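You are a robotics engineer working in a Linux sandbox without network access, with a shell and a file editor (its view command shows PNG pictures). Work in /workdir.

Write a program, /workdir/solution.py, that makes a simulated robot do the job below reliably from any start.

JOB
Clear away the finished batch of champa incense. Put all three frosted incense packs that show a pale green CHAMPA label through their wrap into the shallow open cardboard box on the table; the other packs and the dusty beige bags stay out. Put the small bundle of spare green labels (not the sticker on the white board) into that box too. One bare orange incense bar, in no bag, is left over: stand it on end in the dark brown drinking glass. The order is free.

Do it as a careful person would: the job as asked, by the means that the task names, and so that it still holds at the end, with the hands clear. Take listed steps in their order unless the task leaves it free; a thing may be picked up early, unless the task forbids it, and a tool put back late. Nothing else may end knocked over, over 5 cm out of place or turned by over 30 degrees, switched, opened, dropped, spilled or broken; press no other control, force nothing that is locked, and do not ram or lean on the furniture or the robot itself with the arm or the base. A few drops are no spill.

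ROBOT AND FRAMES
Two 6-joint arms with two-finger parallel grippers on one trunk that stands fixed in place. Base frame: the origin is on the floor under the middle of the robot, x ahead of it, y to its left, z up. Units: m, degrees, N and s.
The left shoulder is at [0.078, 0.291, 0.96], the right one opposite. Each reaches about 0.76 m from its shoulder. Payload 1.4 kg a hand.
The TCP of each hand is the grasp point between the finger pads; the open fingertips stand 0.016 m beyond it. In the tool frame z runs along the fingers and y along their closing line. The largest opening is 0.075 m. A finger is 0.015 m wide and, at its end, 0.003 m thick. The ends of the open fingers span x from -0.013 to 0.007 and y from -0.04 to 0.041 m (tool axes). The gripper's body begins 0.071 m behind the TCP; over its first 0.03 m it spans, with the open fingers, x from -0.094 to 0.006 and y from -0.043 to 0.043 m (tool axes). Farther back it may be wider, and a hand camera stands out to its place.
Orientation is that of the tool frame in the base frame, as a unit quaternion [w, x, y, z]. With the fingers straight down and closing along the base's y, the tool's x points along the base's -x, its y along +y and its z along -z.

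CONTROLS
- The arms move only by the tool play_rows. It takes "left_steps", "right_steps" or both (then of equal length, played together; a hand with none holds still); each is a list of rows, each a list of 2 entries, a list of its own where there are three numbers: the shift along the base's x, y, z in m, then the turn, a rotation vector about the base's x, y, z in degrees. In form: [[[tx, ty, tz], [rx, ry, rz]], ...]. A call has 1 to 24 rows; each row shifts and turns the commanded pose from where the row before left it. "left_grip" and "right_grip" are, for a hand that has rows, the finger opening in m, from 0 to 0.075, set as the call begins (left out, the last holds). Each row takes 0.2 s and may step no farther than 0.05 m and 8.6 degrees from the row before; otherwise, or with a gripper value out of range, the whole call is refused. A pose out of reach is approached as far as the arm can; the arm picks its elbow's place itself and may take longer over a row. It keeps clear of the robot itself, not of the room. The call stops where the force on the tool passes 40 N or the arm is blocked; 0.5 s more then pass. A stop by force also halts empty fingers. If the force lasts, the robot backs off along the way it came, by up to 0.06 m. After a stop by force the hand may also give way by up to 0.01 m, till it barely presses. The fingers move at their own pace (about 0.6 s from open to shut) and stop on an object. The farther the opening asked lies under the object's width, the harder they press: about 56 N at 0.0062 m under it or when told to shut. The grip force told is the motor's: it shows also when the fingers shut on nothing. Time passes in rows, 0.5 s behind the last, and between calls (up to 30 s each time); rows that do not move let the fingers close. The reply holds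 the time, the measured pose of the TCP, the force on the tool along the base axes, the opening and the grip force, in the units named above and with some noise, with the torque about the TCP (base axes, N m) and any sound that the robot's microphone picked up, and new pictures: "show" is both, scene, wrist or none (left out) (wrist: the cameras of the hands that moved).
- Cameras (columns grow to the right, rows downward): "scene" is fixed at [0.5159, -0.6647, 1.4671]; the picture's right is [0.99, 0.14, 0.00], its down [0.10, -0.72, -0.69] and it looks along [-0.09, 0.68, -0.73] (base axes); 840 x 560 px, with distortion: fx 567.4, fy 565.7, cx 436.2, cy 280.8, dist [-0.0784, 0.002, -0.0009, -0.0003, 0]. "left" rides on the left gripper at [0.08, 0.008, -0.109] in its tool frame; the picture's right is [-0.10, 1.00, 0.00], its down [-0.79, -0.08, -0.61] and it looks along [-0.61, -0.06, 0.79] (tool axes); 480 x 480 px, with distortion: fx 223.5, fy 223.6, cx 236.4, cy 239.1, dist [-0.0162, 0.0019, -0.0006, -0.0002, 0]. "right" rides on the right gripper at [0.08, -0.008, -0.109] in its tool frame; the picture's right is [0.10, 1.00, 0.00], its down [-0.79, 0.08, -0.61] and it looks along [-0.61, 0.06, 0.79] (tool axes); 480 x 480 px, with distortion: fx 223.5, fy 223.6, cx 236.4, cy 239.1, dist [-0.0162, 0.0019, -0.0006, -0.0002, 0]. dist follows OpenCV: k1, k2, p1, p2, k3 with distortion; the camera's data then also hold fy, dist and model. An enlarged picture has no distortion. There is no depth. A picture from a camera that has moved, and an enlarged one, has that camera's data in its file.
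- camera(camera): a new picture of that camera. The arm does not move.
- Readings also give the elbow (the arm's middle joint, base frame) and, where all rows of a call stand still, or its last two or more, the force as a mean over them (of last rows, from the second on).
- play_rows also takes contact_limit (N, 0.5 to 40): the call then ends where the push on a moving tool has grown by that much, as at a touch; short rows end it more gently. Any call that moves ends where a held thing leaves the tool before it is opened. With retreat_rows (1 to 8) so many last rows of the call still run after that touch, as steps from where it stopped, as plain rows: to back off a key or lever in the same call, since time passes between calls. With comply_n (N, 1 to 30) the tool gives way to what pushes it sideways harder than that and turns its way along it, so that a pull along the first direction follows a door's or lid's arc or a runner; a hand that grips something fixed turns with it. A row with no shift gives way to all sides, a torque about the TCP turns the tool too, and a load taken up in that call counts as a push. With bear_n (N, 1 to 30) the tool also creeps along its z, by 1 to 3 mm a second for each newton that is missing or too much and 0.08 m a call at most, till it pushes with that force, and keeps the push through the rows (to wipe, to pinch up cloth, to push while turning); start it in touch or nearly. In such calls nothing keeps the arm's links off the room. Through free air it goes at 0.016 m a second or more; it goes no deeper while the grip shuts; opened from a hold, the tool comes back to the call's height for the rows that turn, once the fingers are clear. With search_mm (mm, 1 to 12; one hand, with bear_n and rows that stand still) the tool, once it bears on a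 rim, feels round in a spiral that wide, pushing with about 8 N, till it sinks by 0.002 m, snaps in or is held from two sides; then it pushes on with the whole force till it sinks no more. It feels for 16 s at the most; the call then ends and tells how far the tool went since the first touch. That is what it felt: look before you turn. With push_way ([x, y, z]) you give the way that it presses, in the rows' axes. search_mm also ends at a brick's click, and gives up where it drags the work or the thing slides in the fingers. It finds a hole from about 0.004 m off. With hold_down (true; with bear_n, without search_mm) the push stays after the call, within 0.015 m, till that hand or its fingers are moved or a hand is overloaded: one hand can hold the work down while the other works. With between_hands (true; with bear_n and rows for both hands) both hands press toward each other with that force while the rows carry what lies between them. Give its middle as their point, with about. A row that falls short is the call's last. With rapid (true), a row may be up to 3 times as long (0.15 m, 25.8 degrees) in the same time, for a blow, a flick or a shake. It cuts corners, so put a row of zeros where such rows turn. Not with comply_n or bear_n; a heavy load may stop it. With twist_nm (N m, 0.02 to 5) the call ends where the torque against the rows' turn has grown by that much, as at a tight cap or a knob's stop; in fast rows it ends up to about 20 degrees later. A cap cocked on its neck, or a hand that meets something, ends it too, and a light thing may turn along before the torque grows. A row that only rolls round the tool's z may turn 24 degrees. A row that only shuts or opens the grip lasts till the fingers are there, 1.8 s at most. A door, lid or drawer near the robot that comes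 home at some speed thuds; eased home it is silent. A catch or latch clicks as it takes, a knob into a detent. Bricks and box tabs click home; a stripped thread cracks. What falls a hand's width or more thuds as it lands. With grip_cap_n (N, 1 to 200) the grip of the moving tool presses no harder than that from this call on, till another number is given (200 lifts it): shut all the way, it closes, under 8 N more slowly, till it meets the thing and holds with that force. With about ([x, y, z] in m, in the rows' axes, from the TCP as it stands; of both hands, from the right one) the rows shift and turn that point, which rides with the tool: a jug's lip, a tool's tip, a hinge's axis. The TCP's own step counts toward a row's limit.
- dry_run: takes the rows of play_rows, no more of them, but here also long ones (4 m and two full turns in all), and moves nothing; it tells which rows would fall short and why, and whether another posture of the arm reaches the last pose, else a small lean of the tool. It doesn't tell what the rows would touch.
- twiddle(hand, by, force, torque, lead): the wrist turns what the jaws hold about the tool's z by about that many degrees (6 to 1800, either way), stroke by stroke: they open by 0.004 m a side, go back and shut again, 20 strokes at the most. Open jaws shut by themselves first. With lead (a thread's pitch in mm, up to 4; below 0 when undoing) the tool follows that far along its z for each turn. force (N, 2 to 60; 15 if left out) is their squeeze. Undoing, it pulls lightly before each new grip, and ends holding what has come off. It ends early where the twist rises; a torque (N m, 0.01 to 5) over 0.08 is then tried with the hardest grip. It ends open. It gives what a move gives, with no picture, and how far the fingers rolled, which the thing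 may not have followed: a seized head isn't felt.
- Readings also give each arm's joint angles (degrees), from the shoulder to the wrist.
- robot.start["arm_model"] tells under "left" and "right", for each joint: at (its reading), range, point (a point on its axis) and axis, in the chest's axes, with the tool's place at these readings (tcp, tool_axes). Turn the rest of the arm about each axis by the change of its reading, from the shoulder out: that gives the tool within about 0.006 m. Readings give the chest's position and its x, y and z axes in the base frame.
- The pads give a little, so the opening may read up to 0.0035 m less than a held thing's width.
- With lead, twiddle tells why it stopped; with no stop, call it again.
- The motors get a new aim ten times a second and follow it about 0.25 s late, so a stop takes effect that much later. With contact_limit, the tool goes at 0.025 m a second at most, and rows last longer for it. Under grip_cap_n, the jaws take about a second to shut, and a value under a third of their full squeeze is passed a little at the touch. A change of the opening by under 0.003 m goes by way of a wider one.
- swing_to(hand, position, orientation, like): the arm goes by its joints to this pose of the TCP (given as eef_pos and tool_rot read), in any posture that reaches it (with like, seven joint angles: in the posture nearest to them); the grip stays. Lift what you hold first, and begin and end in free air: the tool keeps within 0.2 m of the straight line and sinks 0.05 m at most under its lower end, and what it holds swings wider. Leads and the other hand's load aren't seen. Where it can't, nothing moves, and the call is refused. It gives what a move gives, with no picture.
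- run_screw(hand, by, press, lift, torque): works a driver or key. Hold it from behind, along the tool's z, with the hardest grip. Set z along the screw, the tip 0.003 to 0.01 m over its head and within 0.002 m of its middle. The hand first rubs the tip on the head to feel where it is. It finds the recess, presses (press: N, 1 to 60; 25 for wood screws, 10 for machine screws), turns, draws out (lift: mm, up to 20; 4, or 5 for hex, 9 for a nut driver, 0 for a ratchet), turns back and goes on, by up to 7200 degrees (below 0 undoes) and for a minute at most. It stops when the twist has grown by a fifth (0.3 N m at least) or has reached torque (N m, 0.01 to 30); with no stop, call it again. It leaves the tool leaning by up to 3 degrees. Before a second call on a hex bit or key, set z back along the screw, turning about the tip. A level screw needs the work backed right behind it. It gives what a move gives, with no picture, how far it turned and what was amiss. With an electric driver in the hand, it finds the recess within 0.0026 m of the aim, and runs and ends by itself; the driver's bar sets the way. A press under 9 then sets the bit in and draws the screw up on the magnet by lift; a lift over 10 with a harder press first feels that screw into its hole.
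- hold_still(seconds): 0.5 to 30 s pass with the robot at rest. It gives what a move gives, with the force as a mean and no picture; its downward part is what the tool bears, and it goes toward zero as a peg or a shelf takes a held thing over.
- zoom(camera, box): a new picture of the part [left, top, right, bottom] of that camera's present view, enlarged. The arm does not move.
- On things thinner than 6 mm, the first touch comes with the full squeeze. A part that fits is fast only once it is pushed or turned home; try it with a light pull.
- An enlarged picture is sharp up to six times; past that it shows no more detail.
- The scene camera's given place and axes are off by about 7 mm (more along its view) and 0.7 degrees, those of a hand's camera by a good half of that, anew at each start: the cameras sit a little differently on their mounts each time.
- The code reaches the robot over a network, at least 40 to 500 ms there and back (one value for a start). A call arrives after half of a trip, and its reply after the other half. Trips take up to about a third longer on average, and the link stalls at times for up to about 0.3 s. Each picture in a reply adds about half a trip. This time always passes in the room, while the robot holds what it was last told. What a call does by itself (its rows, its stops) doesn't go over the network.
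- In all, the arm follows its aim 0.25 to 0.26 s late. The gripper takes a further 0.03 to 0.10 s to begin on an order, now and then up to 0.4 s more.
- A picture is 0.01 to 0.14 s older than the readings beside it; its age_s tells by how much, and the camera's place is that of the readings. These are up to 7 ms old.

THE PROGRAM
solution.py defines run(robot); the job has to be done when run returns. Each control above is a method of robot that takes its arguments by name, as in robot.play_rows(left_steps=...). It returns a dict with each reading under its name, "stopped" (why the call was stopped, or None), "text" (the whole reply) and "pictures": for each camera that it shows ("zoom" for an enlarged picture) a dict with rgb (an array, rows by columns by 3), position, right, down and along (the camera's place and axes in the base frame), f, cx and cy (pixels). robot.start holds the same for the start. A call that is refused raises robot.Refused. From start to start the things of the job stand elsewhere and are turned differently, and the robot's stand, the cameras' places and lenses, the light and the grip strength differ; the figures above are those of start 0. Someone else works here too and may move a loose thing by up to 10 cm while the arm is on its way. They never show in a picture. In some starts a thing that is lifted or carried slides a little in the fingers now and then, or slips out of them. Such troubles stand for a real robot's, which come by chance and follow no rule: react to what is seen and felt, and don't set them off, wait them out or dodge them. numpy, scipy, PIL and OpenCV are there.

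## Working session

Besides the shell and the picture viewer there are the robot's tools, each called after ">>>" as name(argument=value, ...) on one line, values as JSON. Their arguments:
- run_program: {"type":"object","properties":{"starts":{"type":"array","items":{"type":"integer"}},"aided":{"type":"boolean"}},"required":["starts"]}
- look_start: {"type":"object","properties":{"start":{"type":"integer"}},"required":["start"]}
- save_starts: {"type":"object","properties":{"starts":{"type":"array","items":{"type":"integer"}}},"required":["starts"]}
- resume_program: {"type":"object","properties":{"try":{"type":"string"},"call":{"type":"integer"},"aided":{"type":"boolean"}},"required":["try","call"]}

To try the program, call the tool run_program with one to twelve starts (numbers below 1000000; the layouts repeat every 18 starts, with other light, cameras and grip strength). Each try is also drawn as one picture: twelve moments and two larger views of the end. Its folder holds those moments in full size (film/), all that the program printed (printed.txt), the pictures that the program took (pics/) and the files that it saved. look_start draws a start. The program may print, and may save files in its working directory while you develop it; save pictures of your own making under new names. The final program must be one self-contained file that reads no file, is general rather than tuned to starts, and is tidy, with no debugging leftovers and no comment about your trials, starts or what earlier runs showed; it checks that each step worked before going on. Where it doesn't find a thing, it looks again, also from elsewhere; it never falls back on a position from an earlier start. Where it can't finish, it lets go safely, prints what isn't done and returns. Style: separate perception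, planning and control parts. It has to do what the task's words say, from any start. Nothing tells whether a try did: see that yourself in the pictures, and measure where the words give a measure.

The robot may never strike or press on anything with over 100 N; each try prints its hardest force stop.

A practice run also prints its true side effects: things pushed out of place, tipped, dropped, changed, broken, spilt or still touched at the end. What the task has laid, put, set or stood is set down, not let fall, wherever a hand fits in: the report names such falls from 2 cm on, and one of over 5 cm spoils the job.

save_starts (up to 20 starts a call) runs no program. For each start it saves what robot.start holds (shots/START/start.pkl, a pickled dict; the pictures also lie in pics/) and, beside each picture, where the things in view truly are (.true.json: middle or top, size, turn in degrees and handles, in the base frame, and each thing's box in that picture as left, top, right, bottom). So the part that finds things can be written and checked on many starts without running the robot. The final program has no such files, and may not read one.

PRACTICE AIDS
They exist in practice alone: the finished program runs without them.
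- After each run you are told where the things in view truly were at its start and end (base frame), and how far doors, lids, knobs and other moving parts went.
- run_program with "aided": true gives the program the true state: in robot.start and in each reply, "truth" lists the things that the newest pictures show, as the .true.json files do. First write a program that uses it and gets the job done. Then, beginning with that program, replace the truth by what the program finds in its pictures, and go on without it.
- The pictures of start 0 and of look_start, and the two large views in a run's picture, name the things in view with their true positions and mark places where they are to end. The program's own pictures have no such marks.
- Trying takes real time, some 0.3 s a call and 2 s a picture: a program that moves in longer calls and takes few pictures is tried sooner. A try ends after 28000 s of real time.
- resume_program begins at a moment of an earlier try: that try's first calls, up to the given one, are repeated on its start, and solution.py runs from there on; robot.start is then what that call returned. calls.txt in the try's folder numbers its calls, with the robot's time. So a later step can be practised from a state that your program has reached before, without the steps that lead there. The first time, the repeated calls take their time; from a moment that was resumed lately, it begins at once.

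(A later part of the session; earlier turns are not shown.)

```bash
cd /workdir; cat src/60_job.py; cat src/50_control.py
```

```text
# ======================================================================================
# The job
# ======================================================================================

class Job:
    """Looks, does the best next action, and looks again, until all is done."""

    MOST_ACTIONS, MOST_SETBACKS = 36, 12
    PARK = (0.24, 0.44, 1.0)                 # the left hand's; the right one's is opposite
    # The tools' forward lean and their places for the pictures that the cameras are calibrated by.
    FIRST_LOOKS = ((0.0, {"left": (0.43, 0.16, 0.94), "right": (0.35, -0.2, 0.96)}),
                   (20 * DEG, {"left": (0.46, 0.34, 0.95), "right": (0.46, -0.03, 0.95)}))
    LOOKOUTS = ((0.45, 0.1), (0.42, -0.2), (0.62, -0.05), (0.55, 0.25), (0.35, 0.25), (0.3, 0.0), (0.55, -0.35))
    LAST_LOOK = 0.03                         # how high over its grasp a hand takes its last picture
    GRIP_WIDTHS = {"bar": (LEAST_GRIP, 0.02), "pack": (0.026, 0.048), "bundle": (0.026, 0.054)}

    def __init__(self, robot):
        self.eyes = Eyes(robot)
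        self.body = Body(robot)
        self.setbacks = []
        self.aim = None                      # the hand and the pose that the present step is about
        self.unconfirmed = []
        self.held = None                     # the action whose thing is in a hand
        self.done = None                     # the action that has just been carried through

    @property
    def scene(self):
        return self.eyes.scene

    def work(self):
        self.get_bearings()
        lookouts = list(self.LOOKOUTS)
        for _ in range(self.MOST_ACTIONS):
            if not self.undone() or len(self.setbacks) >= self.MOST_SETBACKS:
                return
            action = self.planner().next_action() if self.scene.box and self.scene.glass else None
            if action:
                self.attempt(action)
                lookouts = list(self.LOOKOUTS)
            elif lookouts:
                self.scene.loose = [thing for thing in self.scene.loose if thing.view.camera != "scene"]
                self.look_at(lookouts.pop(0))
            else:
                return

    def undone(self):
        return [kind for kind in COUNTS if self.scene is None or self.scene.to_do(kind)]

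    def planner(self):
        return Planner(self.scene, self.eyes.errors, self.setbacks)

    def note(self, trouble):
        print(f"Another try is needed: {trouble}.")
        self.setbacks.append(self.aim)

    # ---- looking ----

    def get_bearings(self):
        """Calibrate the cameras against each other and take stock of the table."""
        views = [self.eyes.view(self.body.reply, hand) for hand in HANDS]
        for pitch, places in self.FIRST_LOOKS:
            reply = self.move_both({h: (np.array(places[h]), tool_axes(0.0, pitch)) for h in HANDS}, "wrist")
            views += [self.eyes.view(reply, hand) for hand in HANDS]
        reply = self.move_both({hand: self.park_pose(hand) for hand in HANDS}, "scene")
        self.eyes.calibrate(reply, views)
        self.eyes.survey(reply, views[::-1])

    def look_at(self, place):
        """Take stock again, with a hand's picture of a place besides."""
        hand, pose = self.planner().lookout(np.asarray(place))
        view = self.eyes.located(self.travel(hand, pose, MAX_OPENING, "wrist"), hand)
        self.eyes.survey(self.park(hand), [view])

    def locate_hand(self, reply, hand):
        view = self.eyes.located(reply, hand, held_points(self.held) if self.held else None)
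        self.body.offsets[hand] = view.error
        return view

    def holders_moved(self, view):
        before = self.scene.box, self.scene.glass
        self.eyes.find_holders([view])
        return any(np.abs(old.corners() - new.corners()).max() > 0.012
                   for old, new in zip(before, (self.scene.box, self.scene.glass)))

    # ---- moving ----

    def move_both(self, poses, show):
        """Take both hands, high over everything, to their poses."""
        return self.body.follow({hand: between(self.body.joints(hand), arm_joints(hand, *pose), 30)
                                 for hand, pose in poses.items()}, show=show)

    def travel(self, hand, pose, opening, show):
        """Go through the air to a pose; the fingers go to the opening, if one is given."""
        self.body.offsets[hand] = self.eyes.errors[hand]
        room = Room(self.scene, self.held and self.held.thing)
        route = find_route(room, hand, self.body.joints(hand), arm_joints(hand, *pose), self.body.offsets[hand],
                           opening or self.body.width(hand), self.held and held_points(self.held))
        return self.body.follow({hand: route}, {hand: opening} if opening else {}, show)

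    def park_pose(self, hand):
        return np.array(self.PARK) * [1, SIDE[hand], 1], tool_axes(0.0, 15 * DEG)

    def park(self, hand):
        try:
            return self.travel(hand, self.park_pose(hand), None, "scene")
        except Trouble:
            self.body.rise(hand, 0.08)
            return self.travel(hand, self.park_pose(hand), None, "scene")

    # ---- actions ----

    def attempt(self, action):
        """Do an action, get the arm out of the way, and see what has come of it."""
        hand, thing = action.hand, action.thing
        self.done, moved, to_do = None, False, self.scene.to_do(thing.kind)
        try:
            pose = self.approach(action)
            (self.push if action.kind == "push" else self.pick)(action, pose)
            moved = True
            if self.held:
                self.carry(hand)
        except Trouble as trouble:
            self.note(trouble)
            self.back_off(hand)
        if moved or thing.view.camera != "scene" or thing in self.scene.misses:
            self.scene.loose.remove(thing)
        reply = self.park(hand)
        self.scene.expected.pop(thing.kind, None)
        if self.done and self.done.kind == "put":
            self.check_placed(self.done.outcome, self.eyes.view(reply, "scene"))
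        elif self.done:
            self.scene.expected[thing.kind] = self.done.outcome
        slipped = thing if self.scene.dropped.get(thing.kind) is thing else None
        self.eyes.survey(reply, slipped=slipped)
        if moved and action.kind == "push" and any(np.linalg.norm(other.centre - thing.centre) < 0.01
                                                   for other in self.scene.loose):
            self.note("the push has not moved it")
        away = self.scene.box.centre - self.scene.viewpoint[:2]
        for distance in (0.14, -0.04):
            if slipped and thing.kind in self.scene.unseen():
                self.look_at(self.scene.box.centre + distance * away / np.linalg.norm(away))
        if slipped and self.scene.to_do(thing.kind) < to_do:
            print(f"The {thing.kind} has slipped into its place; it was not set down.")

    def approach(self, action):
        """Go close above the thing and look again; gives the tool's pose for where it truly lies."""
        hand, thing = action.hand, action.thing
        pose = compose(thing.frame, action.grasp)
        self.aim = hand, pose
        reply = self.travel(hand, raised(pose, action.hover), action.opening, "both")
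        self.scene.clutter.clear([self.locate_hand(reply, hand)], self.scene.things())
        if self.holders_moved(self.eyes.view(reply, "scene")):
            raise Trouble("the box or the glass has been moved")
        reply = self.body.move(hand, raised(pose, self.LAST_LOOK), show="both")
        close = self.eyes.view(reply, hand)
        close.error = self.body.offsets[hand]
        unmoved = any(np.linalg.norm(thing.centre - centre) < 0.006 for centre in self.unconfirmed)
        found = self.eyes.confirm(thing, close, self.eyes.view(reply, "scene"), unmoved)
        if found is None:
            self.unconfirmed.append(thing.centre)
            raise Trouble("it is not where it was seen")
        return compose(found.frame, action.grasp)

    def push(self, action, start):
        hand = action.hand
        if self.body.touch_down(hand, start, 0.012) > 0.011:
            raise Trouble("the fingers have not got down behind it")
        end = start[0] + action.goal[0] - action.thing.frame[0]
        self.body.slide(hand, (at_height(end, self.body.pose(hand)[0][2]), start[1]))
        self.body.rise(hand, action.hover)
        self.done = action

    def pick(self, action, pose):
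        hand, thing = action.hand, action.thing
        least, most = (LEAST_GRIP, 0.056) if thing.fallen else self.GRIP_WIDTHS[thing.kind]
        height = self.body.touch_down(hand, pose, 0.005 if thing.foot > BOX_FLOOR else 0.014)
        if height > 0.013:
            raise Trouble("the fingers have not got down beside it")
        if not least < self.body.grip(hand, 0.0) < most:
            self.body.grip(hand, action.opening)
            if thing.fallen:
                self.scene.misses.append(thing)
            raise Trouble("the fingers have not closed on it")
        self.held = replace(action, grasp=raised(action.grasp, max(height - 0.003, 0.0)))

    def still_holds(self):
        if self.held and self.body.width(self.held.hand) < LEAST_GRIP:
            self.scene.dropped[self.held.thing.kind] = self.held.thing
            self.held = None
        return bool(self.held)

    def check_held(self):
        if not self.still_holds():
            raise Trouble("it has slipped from the fingers")

    def carry(self, hand):
        """Lift the held thing and set it down at its goal."""
        self.body.rise(hand, self.held.hover)
        for _ in range(3):
            self.check_held()
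            action = self.held
            where = "table" if action.kind == "shift" else "glass" if action.thing.kind == "bar" else "box"
            pose = compose(action.goal, action.grasp)
            self.aim = hand, pose
            reply = self.travel(hand, raised(pose, HOVER[where]), None, "both")
            self.check_held()
            whole = self.eyes.view(reply, "scene")
            if not self.holders_moved(whole):
                break
            self.held = self.planner().new_goal(action, (action.kind, "shift")) or action
        else:
            raise Trouble("its place keeps changing")
        if where == "glass":
            pose = self.aim_bar(action, pose, whole)
        else:
            self.locate_hand(reply, hand)
        self.set_down(hand, pose, where)
        self.done = action

    def aim_bar(self, action, pose, view):
        """Bring the hanging bar's foot over the middle of the glass; gives the corrected goal of the tool."""
        hand, (length, _, height) = action.hand, action.thing.size
        ends = (np.array([(-length, 0, height), (length, 0, height)]) / 2 - action.grasp[0]) @ action.grasp[1]
        ends = ends[np.argsort(ends @ pose[1][2])]
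        for above in (0.155, None):
            position, axes = self.body.pose(hand)
            error = self.eyes.bar_foot_error(view, *(position + ends @ axes.T))
            if error is None:
                raise Trouble("its foot is not seen over the glass")
            corrected = pose[0] - error, pose[1]
            if above:
                view = self.eyes.view(self.body.move(hand, raised(corrected, above), show="scene"), "scene")
        return corrected

    def set_down(self, hand, pose, where):
        expected = 0.0 if where == "glass" else self.held.goal[0][2] - TABLE_Z
        height = self.body.touch_down(hand, pose, expected + 0.022)
        self.check_held()
        if expected + height > (0.03 if where == "table" else 0.052):
            raise Trouble("something is in the way where it should go")
        self.let_go(hand, 0.014 if where == "glass" else RELEASE_SLACK)
        self.body.rise(hand, min(HOVER[where], 0.1))

    def let_go(self, hand, slack):
        self.body.relax(hand)
        self.body.grip(hand, min(self.body.width(hand) + 0.002 + 2 * slack, MAX_OPENING))
        self.held = None

    def back_off(self, hand):
        """After trouble: rise clear of everything, and lay what is still held down on the table."""
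        for _ in range(3):
            try:
                position, axes = self.body.pose(hand)
                held = held_points(self.held) if self.still_holds() else [(0, 0, FINGER_TIP)]
                clear = HOVER["glass" if self.held and self.held.thing.kind == "bar" else "box"]
                self.body.rise(hand, max(TABLE_Z + clear - (position + held @ axes.T)[:, 2].min(), 0.0))
                if self.held:
                    spare = self.planner().new_goal(self.held, ("shift", "put")) or self.held
                    self.held = replace(spare, hover=0.0)
                    self.carry(hand)
                return
            except Trouble as trouble:
                if self.held:
                    self.note(trouble)
        self.put_down_here()

    def put_down_here(self):
        """The last resort: lower what is held until it rests on something, and let go."""
        if self.still_holds():
            hand = self.held.hand
            position, axes = self.body.pose(hand)
            self.body.touch_down(hand, (at_height(position, TABLE_Z + FINGER_TIP), axes), 0.01)
            self.let_go(hand, RELEASE_SLACK)
            self.body.rise(hand, HOVER["box"])

    def check_placed(self, thing, view):
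        self.eyes.find_holders([view])
        if thing.kind == "bar":
            self.scene.bar_stands = self.eyes.bar_is_in_glass(view)
            return
        share = covers_box_floor(view, self.scene.box, thing)
        if share is None or share > 0.2:
            self.scene.boxed.append(thing)


def run(robot):
    job = Job(robot)
    try:
        job.work()
    except Exception as trouble:
        print(f"The job cannot go on: {trouble}.")
        with contextlib.suppress(Trouble):
            job.put_down_here()
    for kind in job.undone():
        print(f"Not done: {kind}.")
# ======================================================================================
# Control
# ======================================================================================

class Trouble(Exception):
    """A step has not worked out."""


class Body:
    """Moves the arms along paths of true joint angles and minds what they have been told."""

    ROW_SHIFT, ROW_TURN, MOST_ROWS = 0.046, 8 * DEG, 24
    STILL = [[0.0, 0.0, 0.0], [0.0, 0.0, 0.0]]
    SAG = 0.012                              # how far a soft arm stays behind when it turns to rise
    # Newtons that count as a touch in each attempt, and the height up to which that is believed.
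    TOUCHES = ((9, 0.003), (15, 0.007), (22, 0.01), (22, 0.01))

    def __init__(self, robot):
        self.robot, self.reply = robot, robot.start
        self.aims = {hand: read_pose(robot.start, hand) for hand in HANDS}
        self.offsets = {hand: np.zeros(6) for hand in HANDS}       # true joint angles less their readings

    def joints(self, hand):
        return arm_joints(hand, *read_pose(self.reply, hand)) + self.offsets[hand]

    def pose(self, hand):
        return arm_pose(hand, self.joints(hand))

    def width(self, hand):
        return self.reply[hand + "_grip_width"]

    def lag(self, hand):
        """How far friction and weight keep the joints behind their command."""
        return arm_joints(hand, *self.aims[hand]) - arm_joints(hand, *read_pose(self.reply, hand))

    def follow(self, paths, grips=None, show="none", pace=1.0):
        """Play a path for one hand or for both; the hands come to rest before a picture."""
        rows = {hand: self._rows(hand, path, pace) for hand, path in paths.items()}
        count = max(map(len, rows.values())) + (1 if show == "none" else 2)
        calls = np.array_split(np.arange(count), -(-count // self.MOST_ROWS))
        for part in calls:
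            steps = {hand: [own[k] if k < len(own) else self.STILL for k in part] for hand, own in rows.items()}
            if self._play(steps, grips or {}, show=show if part is calls[-1] else "none"):
                raise Trouble(self.reply["stopped"].split(";")[0])
        return self.reply

    def move(self, hand, pose, **options):
        return self.follow({hand: straight(hand, self.pose(hand), pose)}, **options)

    def grip(self, hand, opening):
        self._play({hand: [self.STILL]}, {hand: opening})
        return self.width(hand)

    def rise(self, hand, height):
        """Go straight up, as far as the arm reaches."""
        start = self.pose(hand)
        path = straight(hand, start, raised(start, height + self.SAG))
        reached = np.isfinite(path).all(1).cumprod().sum()
        if reached > 1:
            self.follow({hand: path[:reached]})

    def slide(self, hand, pose):
        """Go slowly straight to a pose; the lag that shows on the first stretch is made up for on the rest."""
        path = straight(hand, self.pose(hand), pose)
        self.follow({hand: path[:4]}, pace=0.45)
        self.follow({hand: path[3:] + self.lag(hand)}, pace=0.45)

    def relax(self, hand):
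        """Take the command back to where the hand is, so that it presses no more."""
        if np.linalg.norm(self.aims[hand][0] - read_pose(self.reply, hand)[0]) > 0.005:
            self.follow({hand: np.array([self.joints(hand)] * 2)})

    def touch_down(self, hand, pose, beyond):
        """Feel down to a pose, and at most so far beyond it; tells how far above it the hand has stopped.

        The joints' lag is measured on the first stretch and made up for.  Their friction can also
        feign a touch, so after an early one the hand tries again more firmly.
        """
        height = self.pose(hand)[0][2] - pose[0][2]
        self.move(hand, raised(pose, height - 0.012))
        lag = self.lag(hand)
        for force, believed in self.TOUCHES:
            start = raised(pose, self.pose(hand)[0][2] - pose[0][2])
            rows = self._rows(hand, straight(hand, start, raised(pose, -beyond)) + lag, 0.25)
            touched = self._play({hand: rows[:self.MOST_ROWS]}, {}, contact_limit=force)
            height = self.pose(hand)[0][2] - pose[0][2]
            if not touched or height < believed:
                break
        return height

    def _rows(self, hand, path, pace):
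        joints = np.vstack([arm_joints(hand, *self.aims[hand]), path[1:] - self.offsets[hand]])
        if not np.isfinite(joints).all():
            raise Trouble("a pose is out of reach")
        position, axes = arm_pose(hand, joints)
        effort = np.maximum(np.linalg.norm(np.diff(position, axis=0), axis=1) / self.ROW_SHIFT,
                            Rotation.from_matrix(axes[1:] @ axes[:-1].transpose(0, 2, 1)).magnitude() / self.ROW_TURN)
        progress = np.r_[0, np.cumsum(effort / pace + 1e-9)]
        marks = np.linspace(0, progress[-1], int(np.ceil(progress[-1])) + 1)
        position, axes = arm_pose(hand, np.array([np.interp(marks, progress, angles) for angles in joints.T]).T)
        return [[(position[k + 1] - position[k]).tolist(), (turn_between(axes[k], axes[k + 1]) / DEG).tolist()]
                for k in range(len(marks) - 1)]

    def _play(self, steps, grips, **options):
        """Play rows; tells whether the call was stopped."""
        options.update({hand + "_steps": rows for hand, rows in steps.items()})
        options.update({hand + "_grip": float(opening) for hand, opening in grips.items()})
        try:
            self.reply = self.robot.play_rows(**options)
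        except self.robot.Refused as refusal:
            raise Trouble(f"a move was refused ({refusal})") from refusal
        for hand, rows in steps.items():
            for shift, rotation in rows:
                position, axes = self.aims[hand]
                self.aims[hand] = position + shift, turn(np.array(rotation) * DEG) @ axes
            if self.reply["stopped"] or any(key.startswith(hand + " hand out of reach") for key in self.reply):
                self.aims[hand] = read_pose(self.reply, hand)
        if "left the tool" in (self.reply["stopped"] or ""):
            raise Trouble("it has slipped from the fingers")
        return bool(self.reply["stopped"])
```

```bash
cd /workdir; cat src/40_planning.py
```

```text
# ======================================================================================
# Planning: clearances, grasps, goals and routes
# ======================================================================================

@dataclass(frozen=True)
class Action:
    """A push, or a carry to the thing's goal ("put") or to a handier place ("shift").

    Poses are (position, axes).  `grasp` is the tool's pose in the frame of the thing, whose
    origin is the middle of its underside; `goal` is that frame's pose at the end.
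    """
    kind: str
    thing: Thing
    hand: str
    grasp: tuple
    width: float                             # of the thing between the fingers
    opening: float
    goal: tuple
    cost: float
    hover: float                             # how high over the thing the hand comes and leaves

    @property
    def outcome(self):
        """The thing as it lies at the goal."""
        position, axes = self.goal
        heading = np.arctan2(axes[1, 0], axes[0, 0])
        return replace(self.thing, centre=position[:2], heading=heading, foot=position[2], tilt=0.0)


JOINT_LIMITS = np.array([(-100, 110), (-50, 105), (36, 155), (-82, 83), (20, 160), (-112, 112)]).T * DEG
JOINT_COMFORT = np.array([(-70, 80), (-30, 85), (52, 130), (-68, 72), (45, 135), (-90, 90)]).T * DEG
POSTS = ((0.0, 0.0, 0.06), (0.06, 0.3, 0.07), (0.06, -0.3, 0.07))      # the trunk and the arms' feet
HOVER = {"table": 0.07, "box": 0.10, "glass": 0.175}                   # heights of the straight moves
RELEASE_SLACK = 0.005
PUSH_OPENING = 0.008
WORST_COST = 20.0


def compose(outer, inner):
    """A pose given in the frame of another one, in the base frame."""
    return outer[0] + (outer[1] @ inner[0][..., None])[..., 0], outer[1] @ inner[1]


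def raised(pose, height):
    return pose[0] + np.asarray(height)[..., None] * UP, pose[1]


def pick_out(poses, index):
    return poses[0][index], poses[1][index]


def table_of(*values):
    """Every combination of the values, as one array for each."""
    return np.array(list(itertools.product(*values)), float).T


def outline(size):
    """Points round and along the underside of a block, in its own frame."""
    along = np.linspace(-0.5, 0.5, int(size[0] / 0.02) + 2) * size[0]
    return np.array([(x, y, 0.0) for x in along for y in (-size[1] / 2, 0, size[1] / 2)])


def hand_shape():
    """Spheres on a shut hand: x, y, z, radius, and the side of the finger that each rides on."""
    spheres = []
    for side, z in itertools.product((-1, 1), (0.016, 0.008, 0.0, -0.01, -0.02, -0.03, -0.04, -0.048, -0.055)):
        low, high, thickness = (np.interp(-z, -FINGER_SECTIONS[:, 0], FINGER_SECTIONS[:, k]) for k in (1, 2, 3))
        for x in np.linspace(low, high, int((high - low) / 0.03) + 2):
            spheres += [(x, side * y, z, 0.0, side) for y in ((0.0, thickness) if z >= 0 else (thickness,))]
    spheres += [(x, y, -0.085, 0.012, 0) for x in (-0.086, -0.058, -0.03, -0.002) for y in (-0.04, 0, 0.04)]
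    spheres += [(-0.044, 0, -0.12, 0.035, 0), (-0.044, 0, -0.166, 0.07, 0), (-0.044, 0, -0.24, 0.055, 0),
                (0.03, 0, -0.122, 0.014, 0), (0.058, 0, -0.122, 0.014, 0), (*HAND_CAMERA, 0.024, 0)]
    return np.array(spheres)


HAND_SHAPE = hand_shape()


def hand_points(pose, opening):
    local = HAND_SHAPE[:, :3] + np.asarray(opening)[..., None, None] / 2 * HAND_SHAPE[:, 4:] * [0, 1, 0]
    return pose[0][..., None, :] + local @ np.swapaxes(pose[1], -1, -2)


def held_points(action):
    """The outline of a held thing in the tool frame."""
    return (outline(action.thing.size) - action.grasp[0]) @ action.grasp[1]


def joint_cost(joints):
    """Nothing in comfort, one for each joint at its limit, and no end beyond it or out of reach."""
    strain = np.maximum(((joints[..., None, :] - JOINT_COMFORT) / (JOINT_LIMITS - JOINT_COMFORT)).max(-2), 0)
    return np.where((strain <= 1).all(-1), (strain ** 2).sum(-1), np.inf)


class Room:
    """The things on the table as layers: each a raster of distances, a height and a wanted gap."""

    GRID = Grid.over((-0.08, 0.9, -0.6, 0.6), 0.002)
    FLAT, CLUTTER, BOWLS, BOX, GLASS, POSTS, EDGE, BOXED, TABLE, STAND = range(10)
    WANTED = np.array([0.007, 0.007, 0.025, 0.025, 0.045, 0.03, 0.008, 0.02, 0.025, 0.043], np.float32)
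    COSTLY = np.array([0.001, 0.001, 0.014, 0.013, 0.025, 0.015, 0.002, 0.008, 0.011, 0.032], np.float32)
    MOST = np.array([5, 4] + [np.inf] * 4 + [4] + [np.inf] * 3, np.float32)
    TAPE_REACH = 0.014                       # bits of clear, sticky tape hang on the table's edge

    def __init__(self, scene, without=None, picking=False):
        places = self.GRID.places()
        flat = [thing for thing in scene.loose if thing is not without]
        flat += scene.boxed if picking else []

        def nearest(things):
            return np.min([thing.outside(places) for thing in things if thing] + [np.ones(self.GRID.shape)], 0)

        def top(things, least):
            return max([thing.top for thing in things if thing] + [TABLE_Z + least])

        taken = scene.clutter.taken_at(places)
        clutter = (ndimage.distance_transform_edt(~taken) - ndimage.distance_transform_edt(taken)) * self.GRID.step
        filled = all(thing.kind != "bar" for thing in scene.loose)
        posts = np.min([np.linalg.norm(places - post[:2], axis=-1) - post[2] for post in POSTS], 0)
        layers = [(nearest(flat), top(flat, 0.014)), (clutter, TABLE_Z + 0.022),
                  (nearest(scene.bowls), top(scene.bowls, 0) + 0.002),
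                  (np.abs(nearest([scene.box]) + BOX_WALL / 2) - BOX_WALL / 2, top([scene.box], 0)),
                  (nearest([scene.glass]) - 0.012 * filled, top([scene.glass], 0.175 * filled)),
                  (posts, SHOULDER[2] + 0.04),
                  (np.abs(places[..., 0] - scene.edge) - self.TAPE_REACH, TABLE_Z + 0.012),
                  (nearest(scene.boxed), top(scene.boxed, 0)), (-np.ones(self.GRID.shape), TABLE_Z),
                  (np.maximum(places[..., 0] - STAND_EDGE, np.abs(places[..., 1]) - STAND_SIDE), STAND_TOP)]
        self.distances = np.dstack([distance for distance, _ in layers]).astype(np.float32)
        self.tops = np.array([height for _, height in layers], np.float32)

    def gaps(self, points):
        """The distance of each point from each layer."""
        cells = np.clip(np.rint(self.GRID.cell(points)).astype(int), 0, np.array(self.GRID.shape) - 1)
        beside = self.distances[cells[..., 0], cells[..., 1]]
        above = points[..., 2:].astype(np.float32) - self.tops
        return np.where((beside > 0) & (above > 0), np.hypot(beside, above), np.maximum(beside, above))

    def price(self, gaps):
        """The cost of the least gaps to the layers: nothing where wanted, one where costly."""
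        lack = np.maximum(self.WANTED - gaps, 0) / (self.WANTED - self.COSTLY)
        return np.minimum(lack ** 3, self.MOST).sum(-1)

    def hand_gaps(self, pose, opening, touching):
        """A hand's least gaps.

        If `touching`, its fingers may meet the table and what is boxed; that also makes its height
        so sure that less room will do above a bowl than beside it.
        """
        points, radii = hand_points(pose, opening), HAND_SHAPE[:, 3:4].astype(np.float32)
        gaps = self.gaps(points) - radii
        if touching:
            gaps[..., HAND_SHAPE[:, 4] != 0, self.BOXED:self.STAND] = 1
            above = (points - radii)[..., 2] - self.tops[self.BOWLS]
            gaps[..., self.BOWLS] = np.maximum(gaps[..., self.BOWLS], 2.5 * above)
        return gaps.min(-2)


def finger_poses(places, heading, pitch, roll=0.0):
    """Tool poses whose fingertips stand on the table at the places of a thing's frame."""
    axes = tool_axes(heading, pitch, roll)
    tips = np.array([(x, 0, z) for z, *ends, _ in FINGER_SECTIONS[:2] for x in ends])
    position = at_height(places, 0) - axes @ [-0.002, 0, 0.009]
    position[:, 2] = -(axes[:, 2] @ tips.T).min(1)
    return position, axes


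@dataclass(frozen=True)
class Grasps:
    """Ways to pinch a thing: the tool's poses in its frame, the widths pinched, and their costs."""
    poses: tuple
    widths: np.ndarray
    costs: np.ndarray

    # For each kind the distances from its middle with their costs, and degrees of (skew, side lean).
    OFFSETS = {"pack": {0.0: 0.0, 0.012: 0.1, 0.024: 0.4, 0.034: 1.0}, "bundle": {0.0: 0.0, 0.007: 0.5},
               "bar": {0.0: 0.0, 0.03: 0.05, 0.058: 0.1, 0.064: 0.3, 0.07: 1.0}}
    SLANTS = {"pack": ((0, 7),), "bundle": ((9, 0), (18, 0)), "bar": ((0, 11), (0, 20))}

    @classmethod
    def of(cls, thing, plain=False):
        offsets = cls.OFFSETS[thing.kind]
        slants = [(0, 0)] + [(s * a, s * b) for a, b in cls.SLANTS[thing.kind] for s in (-1, 1) if not plain]
        offset, quarter, pitch, slant = table_of(
            sorted({*offsets, *(-o for o in offsets)}), range(0, 4, 1 if thing.kind == "bundle" else 2),
            np.arange(-21, 52, 3 if thing.kind == "bundle" and not plain else 6), range(len(slants)))
        skew, roll = np.array(slants)[slant.astype(int)].T * DEG
        heading = quarter * np.pi / 2
        costs = np.array([offsets[abs(o)] for o in offset]) + (pitch / 55) ** 2 + (skew / 0.3) ** 2 + np.abs(roll)
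        widths = np.where(quarter % 2, *thing.size[:2]) + 0.016 * np.abs(skew)
        return cls(finger_poses(offset[:, None] * unit(heading), heading + skew, pitch * DEG, roll), widths, costs)

    def some(self, index):
        return Grasps(pick_out(self.poses, index), self.widths[index], self.costs[index])


def level_poses(places, headings, foot):
    return at_height(places, foot), turn(headings[:, None] * UP)


def outlines(poses, size):
    return poses[0][:, None] + outline(size) @ np.swapaxes(poses[1], -1, -2)


def toppling(ground, poses, size):
    """How far one side of a thing would sink if it were laid down a little off each pose, as a mean."""
    shares = table_of(np.linspace(-0.4, 0.4, 8), np.linspace(-0.4, 0.4, 6), [0]).T
    ways = unit(np.arange(8) * np.pi / 4)
    points = (poses[0][:, None] + shares * size @ np.swapaxes(poses[1], -1, -2))[..., :2]
    heights = ground(points + np.vstack([error * ways for error in (0.007, 0.014, 0.022)])[:, None, None])
    sides = [heights[..., shares[:, :2] @ way > 0.05].max(-1) for way in ways]
    return np.ptp(sides, axis=0).mean(0)


def box_goals(scene, room, thing):
    """Poses in the box and their costs: clear of the walls, steady, and beside the others if it can be.

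    There is room for the fingers round two packs side by side; the third goes aslant across both.
    """
    box, long = scene.box, thing.kind == "pack"
    along, across, angle = table_of(np.arange(-1, 2) * 0.014 if long else np.arange(-2, 3) * 0.035,
                                    (np.arange(-3, 4) if long else np.arange(-5, 6)) * 0.0155,
                                    np.arange(0, 360, 10 if long else 15) * DEG)
    poses = level_poses(box.centre + np.c_[along, across] @ box.axes, box.heading + angle, BOX_FLOOR)
    points = outlines(poses, thing.size)
    walls = np.where(np.arange(len(room.tops)) == room.BOX, -box.outside(points).max(1, keepdims=True) - BOX_WALL, 1)
    lane, slant = (0.046, 0.0) if len(scene.boxed) < 2 else (0.0, 40 * DEG)
    cost = room.price(walls) + long * (np.abs(np.abs(wrap(angle, np.pi)) - slant) + 12 * np.abs(np.abs(across) - lane))
    crowded = np.zeros(len(cost))
    for other in scene.boxed + [other for other in scene.loose if other is not thing]:
        gap = other.outside(points).min(1)
        crowded = np.maximum(crowded, np.clip((0.012 - gap) / 0.012, 0, 1))
        poses[0][:, 2] = np.maximum(poses[0][:, 2], (gap < 0.002) * other.top)
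    cost += 0.8 * crowded + 70 * (poses[0][:, 2] - BOX_FLOOR) + 250 * toppling(scene.ground(), poses, thing.size)
    keep = np.argsort(cost)[:400]
    return pick_out(poses, keep), cost[keep]


def glass_goals(scene, bar):
    """Poses of the bar on end in the glass, better where the hand does not hide it."""
    heading, end, lean = table_of(np.arange(0, 360, 8) * DEG, (-1, 1), np.array([-4, 0, 4, 8]) * DEG)
    ahead = at_height(unit(heading), 0)
    up = np.cos(lean)[:, None] * UP + np.sin(lean)[:, None] * ahead
    back = np.sin(lean)[:, None] * UP - np.cos(lean)[:, None] * ahead
    length = end[:, None] * up
    foot = at_height(scene.glass.centre, GLASS_FLOOR) - 0.04 * lean[:, None] * ahead
    middle = foot + bar.size[0] / 2 * up - bar.size[2] / 2 * back
    sight = scene.viewpoint[:2] - scene.glass.centre
    behind = np.clip(-unit(heading) @ sight / np.linalg.norm(sight) - 0.5, 0, 0.35) / 0.35
    return (middle, np.stack([length, np.cross(back, length), back], -1)), (lean / 0.14) ** 2 + behind


def rests_safely(scene, centres, ends):
    """Whether a thing with these middles and outlines is well on the table and off the robot."""
    return (centres[..., 0] > scene.edge + 0.035) & (ends[..., 0].min(-1) > STAND_EDGE + 0.015)


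def table_goals(scene, room, thing, count=360):
    """Free places on the table, in the scene camera's sight, where a thing may be laid down."""
    random = np.random.default_rng(0)
    places = random.uniform((scene.edge + 0.04, -0.35), (0.62, 0.36), (12000, 2))
    poses = level_poses(places, random.uniform(0, 2 * np.pi, len(places)), TABLE_Z)
    points = outlines(poses, thing.size)
    gaps = room.gaps(points).min(1) - 0.014
    gaps[:, room.BOXED:] = 1
    cost = room.price(gaps)
    free = (cost < 1.5) & rests_safely(scene, places, points) & (scene.box.outside(places) > 0)
    keep = np.flatnonzero(free)[:count]
    return pick_out(poses, keep), cost[keep] + 2 * scene.out_of_sight(points[keep, ::4]).mean(1)


class Planner:
    """Chooses the next action.

    `offsets` tell for each arm how its joints differ from their readings, and `setbacks` are the
    hands and tool poses at which something has gone wrong.
    """

    ORDER = {"bar": 0.0, "pack": 2.5, "bundle": 6.0}
    DETOUR, SETBACK = 1.2, 1.0
    # For each kind the ways of a push from its length, how far it may go, and the tool's skews and side leans.
    PUSHES = {"pack": ((0, 180), (0.08, 0.1, 0.12, 0.14), range(0, 360, 90), (0,)),
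              "bundle": (range(0, 360, 30), (0.04, 0.07), range(0, 360, 15), (-30, -15, 0, 15, 30))}

    def __init__(self, scene, offsets, setbacks):
        self.scene, self.offsets, self.setbacks = scene, offsets, setbacks

    def next_action(self):
        options = [action for thing in self.scene.loose for action in self._options(thing)
                   if action.cost < WORST_COST]
        return min(options, default=None, key=lambda action: action.cost + self._rank(action.thing))

    def new_goal(self, action, kinds):
        """Where to go with a thing that is already held: the best goal for these kinds of carry."""
        room = Room(self.scene, action.thing)
        held = Grasps(pick_out(action.grasp, None), np.array([action.width]), np.zeros(1))
        for kind in kinds:
            goals, cost, hover = (self._final_goals if kind == "put" else self._table_goals)(room, action.thing)
            cost = cost + self._laying(room, action.hand, goals, held, hover)[:, 0]
            if (cost < WORST_COST).any():
                return replace(action, kind=kind, goal=pick_out(goals, cost.argmin()), cost=cost.min())
        return None

    def lookout(self, place):
        """A hand and its pose for looking down on a place of the table."""
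        room = Room(self.scene)
        z, short, heading, pitch = table_of((0.96, 1.0), (0.0, 0.05, 0.1, 0.2), np.arange(-90, 91, 15) * DEG,
                                            np.arange(-10, 31, 10) * DEG)
        poses = (at_height(place - (short + 0.2 * np.tan(pitch))[:, None] * unit(heading), z),
                 tool_axes(heading, pitch))
        costs = np.array([self._standing(room, hand, poses, MAX_OPENING, 0.0) for hand in HANDS])
        costs += 10 * short + 5 * (z - 0.96) + pitch ** 2 + 0.1 * heading ** 2
        hand, best = np.unravel_index(costs.argmin(), costs.shape)
        return HANDS[hand], pick_out(poses, best)

    def _rank(self, thing):
        """What was dropped may lie on other things and goes first; once it has been missed, it goes last."""
        if thing.fallen:
            return 10.0 if self.scene.misses else -4.0
        return self.ORDER[thing.kind]

    def _options(self, thing):
        room, plain = Room(self.scene, thing), Grasps.of(thing, plain=True)
        around = Room(self.scene, thing, picking=True) if thing.foot > TABLE_Z else room
        picks = {hand: self._good_picks(around, hand, thing) for hand in HANDS}

        def carries(kind, goals, goal_costs, hover):
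            for hand, (grasps, openings) in picks.items():
                costs = self._laying(room, hand, goals, grasps, hover) + goal_costs[:, None]
                if np.isfinite(costs).any():
                    goal, grasp = np.unravel_index(costs.argmin(), costs.shape)
                    yield Action(kind, thing, hand, pick_out(grasps.poses, grasp), float(grasps.widths[grasp]),
                                 float(openings[grasp]), pick_out(goals, goal), float(costs.min()),
                                 self._hover(thing))

        goals, goal_costs, hover = self._final_goals(room, thing)
        options = list(carries("put", goals, goal_costs, hover))
        puts = {hand: (self._laying(room, hand, goals, plain, hover) + goal_costs[:, None]).min(0) for hand in HANDS}
        least = min(costs.min() for costs in puts.values())
        if any(action.cost < least + self.DETOUR for action in options):
            return options
        spots, spot_costs, hover = self._table_goals(room, thing)
        onward = np.min([(self._laying(room, hand, spots, replace(plain, costs=puts[hand]), hover)).min(1)
                         for hand in HANDS], 0)
        options += carries("shift", spots, spot_costs + onward + self.DETOUR, hover)
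        if thing.kind in self.PUSHES and thing.foot == TABLE_Z:
            options += self._pushes(room, thing, least + 2 * self.DETOUR)
        return options

    def _hover(self, thing):
        return HOVER["box" if self.scene.box.outside(thing.spine()).min() < 0 else "table"]

    def _final_goals(self, room, thing):
        if thing.kind == "bar":
            return (*glass_goals(self.scene, thing), HOVER["glass"])
        return (*box_goals(self.scene, room, thing), HOVER["box"])

    def _table_goals(self, room, thing):
        return (*table_goals(self.scene, room, thing), HOVER["table"])

    def _standing(self, room, hand, poses, opening, hover):
        """The cost of coming straight down into each of the tool poses."""
        cost = np.maximum(*(joint_cost(arm_joints(hand, *raised(poses, height)) - self.offsets[hand])
                            for height in (0.0, hover)))
        for position, axes in (pose for which, pose in self.setbacks if which == hand):
            apart = ((poses[0] - position) ** 2).sum(-1) / 0.04 ** 2 + ((poses[1] - axes) ** 2).sum((-1, -2)) / 0.5
            cost = cost + self.SETBACK * np.exp(-apart)
        opening = np.broadcast_to(opening, cost.shape)
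        reached = np.argwhere(np.isfinite(cost))
        for first in range(0, len(reached), 1000):
            some = tuple(reached[first:first + 1000].T)
            cost[some] += room.price(room.hand_gaps(pick_out(poses, some), opening[some], touching=True))
        return cost

    def _picking(self, room, hand, thing, grasps):
        """For each grasp its cost where the thing lies, and the opening to come down with."""
        poses = compose(thing.frame, grasps.poses)
        openings = np.minimum(grasps.widths + 2 * np.array([[0.016], [0.011], [0.008], [0.005]]), MAX_OPENING)
        costs = np.array([self._standing(room, hand, poses, opening, self._hover(thing)) for opening in openings])
        upper_tip = (openings + grasps.widths) / 2 * poses[1][:, 2, 1]
        costs += grasps.costs + (0.01 / (openings - grasps.widths)) ** 3 + (upper_tip / 0.005) ** 2
        return costs.min(0), openings[costs.argmin(0), np.arange(len(grasps.widths))]

    def _good_picks(self, room, hand, thing):
        """The grasps worth a closer look, with their openings."""
        grasps = Grasps.of(thing)
        costs, openings = self._picking(room, hand, thing, grasps)
        good = np.argsort(costs)[:min(250, (costs < min(costs.min() + 2.5, WORST_COST)).sum())]
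        return replace(grasps, costs=costs).some(good), openings[good]

    def _laying(self, room, hand, goals, grasps, hover):
        """The cost of each goal (rows) with each grasp (columns)."""
        poses = compose(pick_out(goals, np.s_[:, None]), grasps.poses)
        return self._standing(room, hand, poses, grasps.widths + 2 * RELEASE_SLACK, hover) + grasps.costs

    def _pushes(self, room, thing, onward):
        """Ways to slide a thing out of a tight place, with the fingertips on the table behind it."""
        whole, plain = Room(self.scene), Grasps.of(thing, plain=True)
        ways, distances, skews, rolls = self.PUSHES[thing.kind]
        touching = sum(other is not thing and other.outside(thing.spine()).min() < thing.size[1] / 2 + 0.012
                       for other in self.scene.loose)
        gap, skew, pitch, roll = table_of((0.018, 0.026), skews, range(0, 56, 5), rolls)
        awkward = (pitch / 55) ** 2 + (roll / 30) ** 2 + (wrap(skew, 90) / 60) ** 2 + (skew % 180 == 90) * 0.5
        options = []
        for way, distance in itertools.product(np.array(ways) * DEG, distances):
            ahead = unit(thing.heading + way)
            moved = replace(thing, centre=thing.centre + distance * ahead)
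            if not rests_safely(self.scene, moved.centre, moved.corners()):
                continue
            swept = level_poses(thing.centre + np.outer((0.6, 1), distance * ahead), np.full(2, thing.heading), TABLE_Z)
            lane = room.gaps(outlines(swept, (thing.size[0], thing.size[1] - 0.026))).min((0, 1))
            lane[room.EDGE:] = 1
            later = min(self._picking(room, hand, moved, plain)[0].min() for hand in HANDS)
            later += 2 * self.scene.out_of_sight(moved.spine()).mean()
            shared = onward + room.price(lane) + later + 3 * distance - 0.5 * touching + wrap(way, np.pi / 2) ** 2
            behind = np.abs(unit(way)) @ thing.size[:2] / 2 + gap
            fingers = finger_poses(np.outer(-behind, unit(way)), way + skew * DEG, pitch * DEG, roll * DEG)
            start = compose(thing.frame, fingers)
            travel = (distance + gap - 0.004)[:, None] * at_height(ahead, 0)
            for hand in HANDS if shared < WORST_COST else ():
                cost = shared + awkward + np.max([self._standing(
                    whole if share == 0 else room, hand, (start[0] + share * travel, start[1]), PUSH_OPENING,
                    HOVER["table"]) for share in (0, 0.33, 0.67, 1)], 0)
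                best = cost.argmin()
                end = replace(thing, centre=thing.centre + travel[best, :2])
                options.append(Action("push", thing, hand, pick_out(fingers, best), 0.0, PUSH_OPENING,
                                      end.frame, float(cost[best]), HOVER["table"]))
        return options


def straight(hand, first, second, count=12):
    """The joint angles along a straight line from one tool pose to another."""
    shares = np.linspace(0, 1, count + 1)[:, None]
    return arm_joints(hand, first[0] + shares * (second[0] - first[0]),
                      turn(shares * turn_between(first[1], second[1])) @ first[1])


def find_route(room, hand, start, goal, offsets, opening, held=None):
    """A short path of joint angles that keeps the hand, and what it holds, well clear of things."""
    random = np.random.default_rng(0)
    shares = np.linspace(0, 1, 40)[:, None]
    bezier = np.hstack([(1 - shares) ** 3, 3 * shares * (1 - shares) ** 2, 3 * shares ** 2 * (1 - shares), shares ** 3])
    margin = 0.018 * np.minimum(1, 8 * np.minimum(shares, 1 - shares))
    best = between(start, goal, 4)
    for spread in (16 * DEG, 10 * DEG, 5 * DEG, 3 * DEG):
        noise = random.normal(0, spread, (80, 4, 6)) * random.random((80, 1, 1))
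        noise += random.normal(0, spread, (80, 4, 1)) * [0, -1, 0, 1, 0, 0]
        noise[0] = noise[:, 0] = noise[:, 3] = 0
        paths = bezier @ (best + noise)
        position, axes = arm_pose(hand, paths)
        gaps = room.hand_gaps((position, axes), opening, touching=False)
        if held is not None:
            load = room.gaps(position[..., None, :] + held @ np.swapaxes(axes, -1, -2)).min(-2)
            load[..., room.STAND] += 0.025
            gaps = np.minimum(gaps, load)
        gaps[..., :room.BOWLS] -= 0.012
        risk = room.price(gaps - margin) + np.minimum(joint_cost(paths - offsets), 20)
        length = np.linalg.norm(np.diff(paths, axis=1), axis=-1).sum(1)
        best = best + noise[np.argmin(4 * risk.mean(1) + 0.5 * risk.max(1) + 0.5 * length)]
    return bezier @ best
```

```bash
cd /workdir; cat dev/rebuild.py dev/t60.py dev/log.py dev/build.py dev/ed.py; ls runs/025_start204 runs/025_start204/pics; cat src/00_head.py
```

```text
# rebuilds the first looks of a final-build run from its pictures
import json, cv2, glob, sys, pickle, os, numpy as np, sol as S
from scipy.spatial.transform import Rotation as Rot
from replay import *
REF=[r for _,_,r in load_run('022_start152')[:4]]
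def pic(f):
    p=json.load(open(f[:-4]+'.json')); p['rgb']=cv2.imread(f)[...,::-1].copy(); return p
def campose(p): return np.array(p['position']),np.array([p['right'],p['down'],p['along']]).T
def reply(d,n,base,mount):
    r=dict(base); r['pictures']={os.path.basename(f)[4:-4]:pic(f) for f in glob.glob(f'{d}/pics/{n:03d}_*.png')}
    for h in S.HANDS:
        if h in r['pictures']:
            p0,R0=S.read_pose(mount,h); c0,C0=campose(mount['pictures'][h]); c,C=campose(r['pictures'][h])
            Q=Rot.from_matrix(C@C0.T).as_matrix()
            r[h+'_eef_pos']=(c+Q@(p0-c0)).tolist(); r[h+'_tool_rot']=np.roll(Rot.from_matrix(Q@R0).as_quat(),1).tolist()
    return r
def start_of(d): return pickle.load(open(f'../shots/{int(d.split("start")[1])%18}/start.pkl','rb'))
def first_log(d):
    st=start_of(d)
    return [('play_rows',{},reply(d,n,REF[n] if n else st,st)) for n in range(4)]
if __name__=='__main__':
    np.set_printoptions(precision=3,suppress=True)
    for d in sorted(glob.glob(sys.argv[2]))[int(sys.argv[1])::2]:
        job=S.Job(Replay(first_log(d))); job.get_bearings(); b=job.scene.box; v=job.scene.overview
        pickle.dump((job.eyes.errors,job.scene.edge),open(d+'/cal.pkl','wb'))
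        o=S.find_box(v,(job.scene.edge,0.8,-0.45,0.4)); f=lambda t:t and f'{t.centre} {np.degrees(t.heading):4.0f} {t.score:.2f}'
        print(d[-3:],f(b),'| scene only',f(o),'| rough',f(S.search(v,'box',(0.2,0.8,-0.45,0.4),1)[0]),flush=True)
import json, cv2, glob, numpy as np, sol as S
from replay import *
np.set_printoptions(precision=3,suppress=True)
park=load_run('022_start152')[3][2]
def pic(f):
    p=json.load(open(f[:-4]+'.json')); p['rgb']=cv2.imread(f)[...,::-1].copy(); return p
if __name__=='__main__':
  tiles=[]
  for d in sorted(glob.glob('../runs/02[45]_start*')):
    v=S.View(pic(d+'/pics/003_scene.png'),'scene',np.zeros(6),park)
    area=(0.2,0.8,-0.45,0.4); b=S.find_box(v,area); r=S.search(v,'box',area,1)[0]
    q=S.refit(v,S.replace(r,heading=r.heading+np.pi/2),0.03)
    f=lambda t:t and f'{t.centre} {np.degrees(t.heading):4.0f} {t.score:.2f}'
    print(d[-3:],f(b),'| rough',f(r),'| quarter',f(q))
    if d[-3:] in('204','186','202'):
        g=S.Grid(r.centre,(0.4,0.4),0.0015,r.heading); rgb,seen=v.ortho(g,0.82); F=S.colour_features(rgb,seen,0.0015)
        tiles.append(np.vstack([rgb[...,::-1],np.dstack([F['rim']*255]*3)]))
  cv2.imwrite('../pics/v.png',cv2.resize(np.hstack(tiles),None,fx=1.6,fy=1.6))
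import pickle as _pk, time as _tm, traceback as _tb, sys as _sys
np.set_printoptions(precision=0, suppress=True, linewidth=200)
_F = open('trace.txt', 'w')
def _say(*a): print(*a, file=_F, flush=True)
def _lean(r): return {**r, 'pictures': {c: {k: v for k, v in p.items() if k != 'rgb'} for c, p in r.get('pictures', {}).items()}}
class _Rec:
    def __init__(s, r):
        s.r = r; s.start = r.start; s.Refused = r.Refused; s.n = 0; s.f = open('log.pkl', 'wb'); _pk.dump(('start', {}, _lean(r.start)), s.f); s.t0 = _tm.time(); s.truth = r.start.get('truth'); s.last = r.start
    def __getattr__(s, name):
        def call(**k):
            t = _tm.time(); rep = getattr(s.r, name)(**k); s.n += 1; _pk.dump((name, k, _lean(rep)), s.f); s.f.flush()
            if name == 'play_rows':
                s.last = rep; h = 'left' if 'left_steps' in k else 'right'
                _say(f'   #{s.n} {h} rows {len(k[h+"_steps"])} wall {_tm.time()-t:.0f}/{_tm.time()-s.t0:.0f} t {rep["clock"]} p', np.array(rep[h+'_eef_pos'])*1000, 'F', np.array(rep[h+'_force']), 'w', rep[h+'_grip_width'], (rep['stopped'] or '')[:90], 'SHORT' if any('out of reach' in x for x in rep) else '')
            return rep
        return call
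def _th(t): return 'None' if t is None else f'{t.kind} {t.centre*1000} {np.degrees(t.heading):.0f} s{t.score:.2f}' + (f' z{t.foot*1000:.0f} tilt {np.degrees(t.tilt):.0f}' if t.foot != TABLE_Z else '') + ' F' * t.fallen
def _spy(owner, name, show):
    f = getattr(owner, name) if owner else globals()[name]
    def g(*a, **k):
        r = f(*a, **k); _say(name, show(r, *a)); return r
    setattr(owner, name, g) if owner else globals().__setitem__(name, g)
def _act(a):
    if a is None: return 'None'
    p, R = compose(a.thing.frame, a.grasp); q, S = compose(a.goal, a.grasp)
    return f"==== {a.kind} {_th(a.thing)} {a.hand} pitch {np.degrees(np.arcsin(-R[2,0])):.0f} at {p*1000} open {a.opening*1000:.0f} to {q*1000} cost {a.cost:.1f}"
_spy(Planner, 'next_action', lambda r, *a: _act(r))
_spy(Planner, 'new_goal', lambda r, *a: _act(r))
_spy(Eyes, 'survey', lambda r, e, *a: ' | '.join(map(_th, e.scene.things())))
_spy(Eyes, 'calibrate', lambda r, e, *a: f'edge {e.scene.edge:.3f} ' + str([np.degrees(e.errors[h]).round(1).tolist() for h in HANDS]))
_loc = Registration.locate
def _locate(s, sc, v):
    e = v.error; r = _loc(s, sc, v); _say(f'locate n {r} shift {(arm_pose(v.camera, v.joints+v.error)[0]-arm_pose(v.camera, v.joints+e)[0])*1000} own {np.degrees(v.error-e).round(1).tolist()}'); return r
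Registration.locate = _locate
_spy(None, 'find_fallen', lambda r, v, *a: f'{v.camera} {_th(r)}')
_spy(Eyes, 'confirm', lambda r, e, t, c, w, u: _th(r) + ' | wrist: ' + _th(refit(c, t, 0.03)) + f' like {likeness(t.view, c, t, 0.006):.2f} {likeness(t.view, w, t):.2f}')
_spy(Planner, 'lookout', lambda r, p, pl: f'{pl*1000} {r[0]} {r[1][0]*1000}')
_spy(Job, 'note', lambda r, j, t: f'!!!! {t}')
_spy(Eyes, 'find_holders', lambda r, e, vs: f'{_th(e.scene.box)} {_th(e.scene.glass)}')
_spy(Body, 'touch_down', lambda r, b, h, p, *a: f'height {r*1000:.1f} off {(b.pose(h)[0]-p[0])*1000}')
_spy(None, 'find_bar_foot', lambda r, v, f, t: f'{r[0]*1000} s{r[1]:.2f} expected foot {f*1000} top {t*1000}')
_spy(None, 'bar_in_glass', lambda r, *a: f'{r:.2f}')
_spy(None, 'covers_box_floor', lambda r, *a: r)
_run, _work = run, Job.work
def _w(job):
    try: _work(job)
    except Exception: _say(_tb.format_exc()); raise
Job.work = _w
def run(robot): _run(_Rec(robot))
import glob,sys
src=''.join(open(f).read() for f in sorted(glob.glob('/workdir/src/[0-9]*.py'))).rstrip()+'\n'
open('/workdir/dev/sol.py','w').write(src)
if len(sys.argv)>1:
    open('/workdir/solution.py','w').write(src+''.join('\n\n'+open('/workdir/dev/'+a).read() for a in sys.argv[1:] if a!='final'))
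def sub(f,a,b,c=1):
    f='/workdir/src/'+f; s=open(f).read(); assert a in s,(f,a); open(f,'w').write(s.replace(a,b,c))
def cut(f,a,b,new=''):
    f='/workdir/src/'+f; s=open(f).read(); i=s.index(a); j=s.index(b,i) if b else len(s); open(f,'w').write(s[:i]+new+s[j:])
G,V,T,S,P,C,J='10_geometry.py 20_views.py 30_things.py 35_survey.py 40_planning.py 50_control.py 60_job.py'.split()
runs/025_start204:
cal.pkl
calls.txt
film
film.png
pics
printed.txt
solution.py

runs/025_start204/pics:
000_left.json
000_left.png
000_right.json
000_right.png
000_scene.json
000_scene.png
001_left.json
001_left.png
001_right.json
001_right.png
002_left.json
002_left.png
002_right.json
002_right.png
003_scene.json
003_scene.png
004_zoom.json
004_zoom.png
006_zoom.json
006_zoom.png
007_zoom.json
007_zoom.png
008_zoom.json
008_zoom.png
009_left.json
009_left.png
009_scene.json
009_scene.png
010_left.json
010_left.png
010_scene.json
010_scene.png
017_left.json
017_left.png
017_scene.json
017_scene.png
024_scene.json
024_scene.png
025_zoom.json
025_zoom.png
026_zoom.json
026_zoom.png
027_left.json
027_left.png
027_scene.json
027_scene.png
028_left.json
028_left.png
028_scene.json
028_scene.png
035_left.json
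035_left.png
035_scene.json
035_scene.png
036_zoom.json
036_zoom.png
037_scene.json
037_scene.png
038_zoom.json
038_zoom.png
047_scene.json
047_scene.png
048_zoom.json
048_zoom.png
049_left.json
049_left.png
049_scene.json
049_scene.png
050_left.json
050_left.png
050_scene.json
050_scene.png
058_scene.json
058_scene.png
059_zoom.json
059_zoom.png
060_zoom.json
060_zoom.png
061_zoom.json
061_zoom.png
062_zoom.json
062_zoom.png
063_right.json
063_right.png
063_scene.json
063_scene.png
064_right.json
064_right.png
064_scene.json
064_scene.png
072_right.json
072_right.png
072_scene.json
072_scene.png
081_scene.json
081_scene.png
082_zoom.json
082_zoom.png
083_zoom.json
083_zoom.png
084_zoom.json
084_zoom.png
085_zoom.json
085_zoom.png
086_left.json
086_left.png
086_scene.json
086_scene.png
087_left.json
087_left.png
087_scene.json
087_scene.png
093_left.json
093_left.png
093_scene.json
093_scene.png
094_left.json
094_left.png
094_scene.json
094_scene.png
102_scene.json
102_scene.png
103_left.json
103_left.png
103_scene.json
103_scene.png
104_left.json
104_left.png
104_scene.json
104_scene.png
109_left.json
109_left.png
109_scene.json
109_scene.png
117_scene.json
117_scene.png
118_zoom.json
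118_zoom.png
119_zoom.json
119_zoom.png
120_zoom.json
120_zoom.png
121_right.json
121_right.png
121_scene.json
121_scene.png
122_right.json
122_right.png
122_scene.json
122_scene.png
128_right.json
128_right.png
128_scene.json
128_scene.png
136_scene.json
136_scene.png
137_left.json
137_left.png
137_scene.json
137_scene.png
138_left.json
138_left.png
138_scene.json
138_scene.png
144_left.json
144_left.png
144_scene.json
144_scene.png
151_scene.json
151_scene.png
"""Clear away a batch of champa incense.

The three CHAMPA packs and the bundle of spare labels go into the cardboard box, and the bare
bar is stood on end in the glass.  The file has five parts: geometry, perception, planning,
control and the job itself.  Lengths are in metres and angles in radians unless a name says
otherwise; all poses are in the robot's base frame.
"""
import contextlib
import copy
import itertools
from dataclasses import dataclass, field, replace

import cv2
import numpy as np
from scipy import ndimage
from scipy.optimize import least_squares
from scipy.spatial.transform import Rotation

cv2.setNumThreads(1)
```

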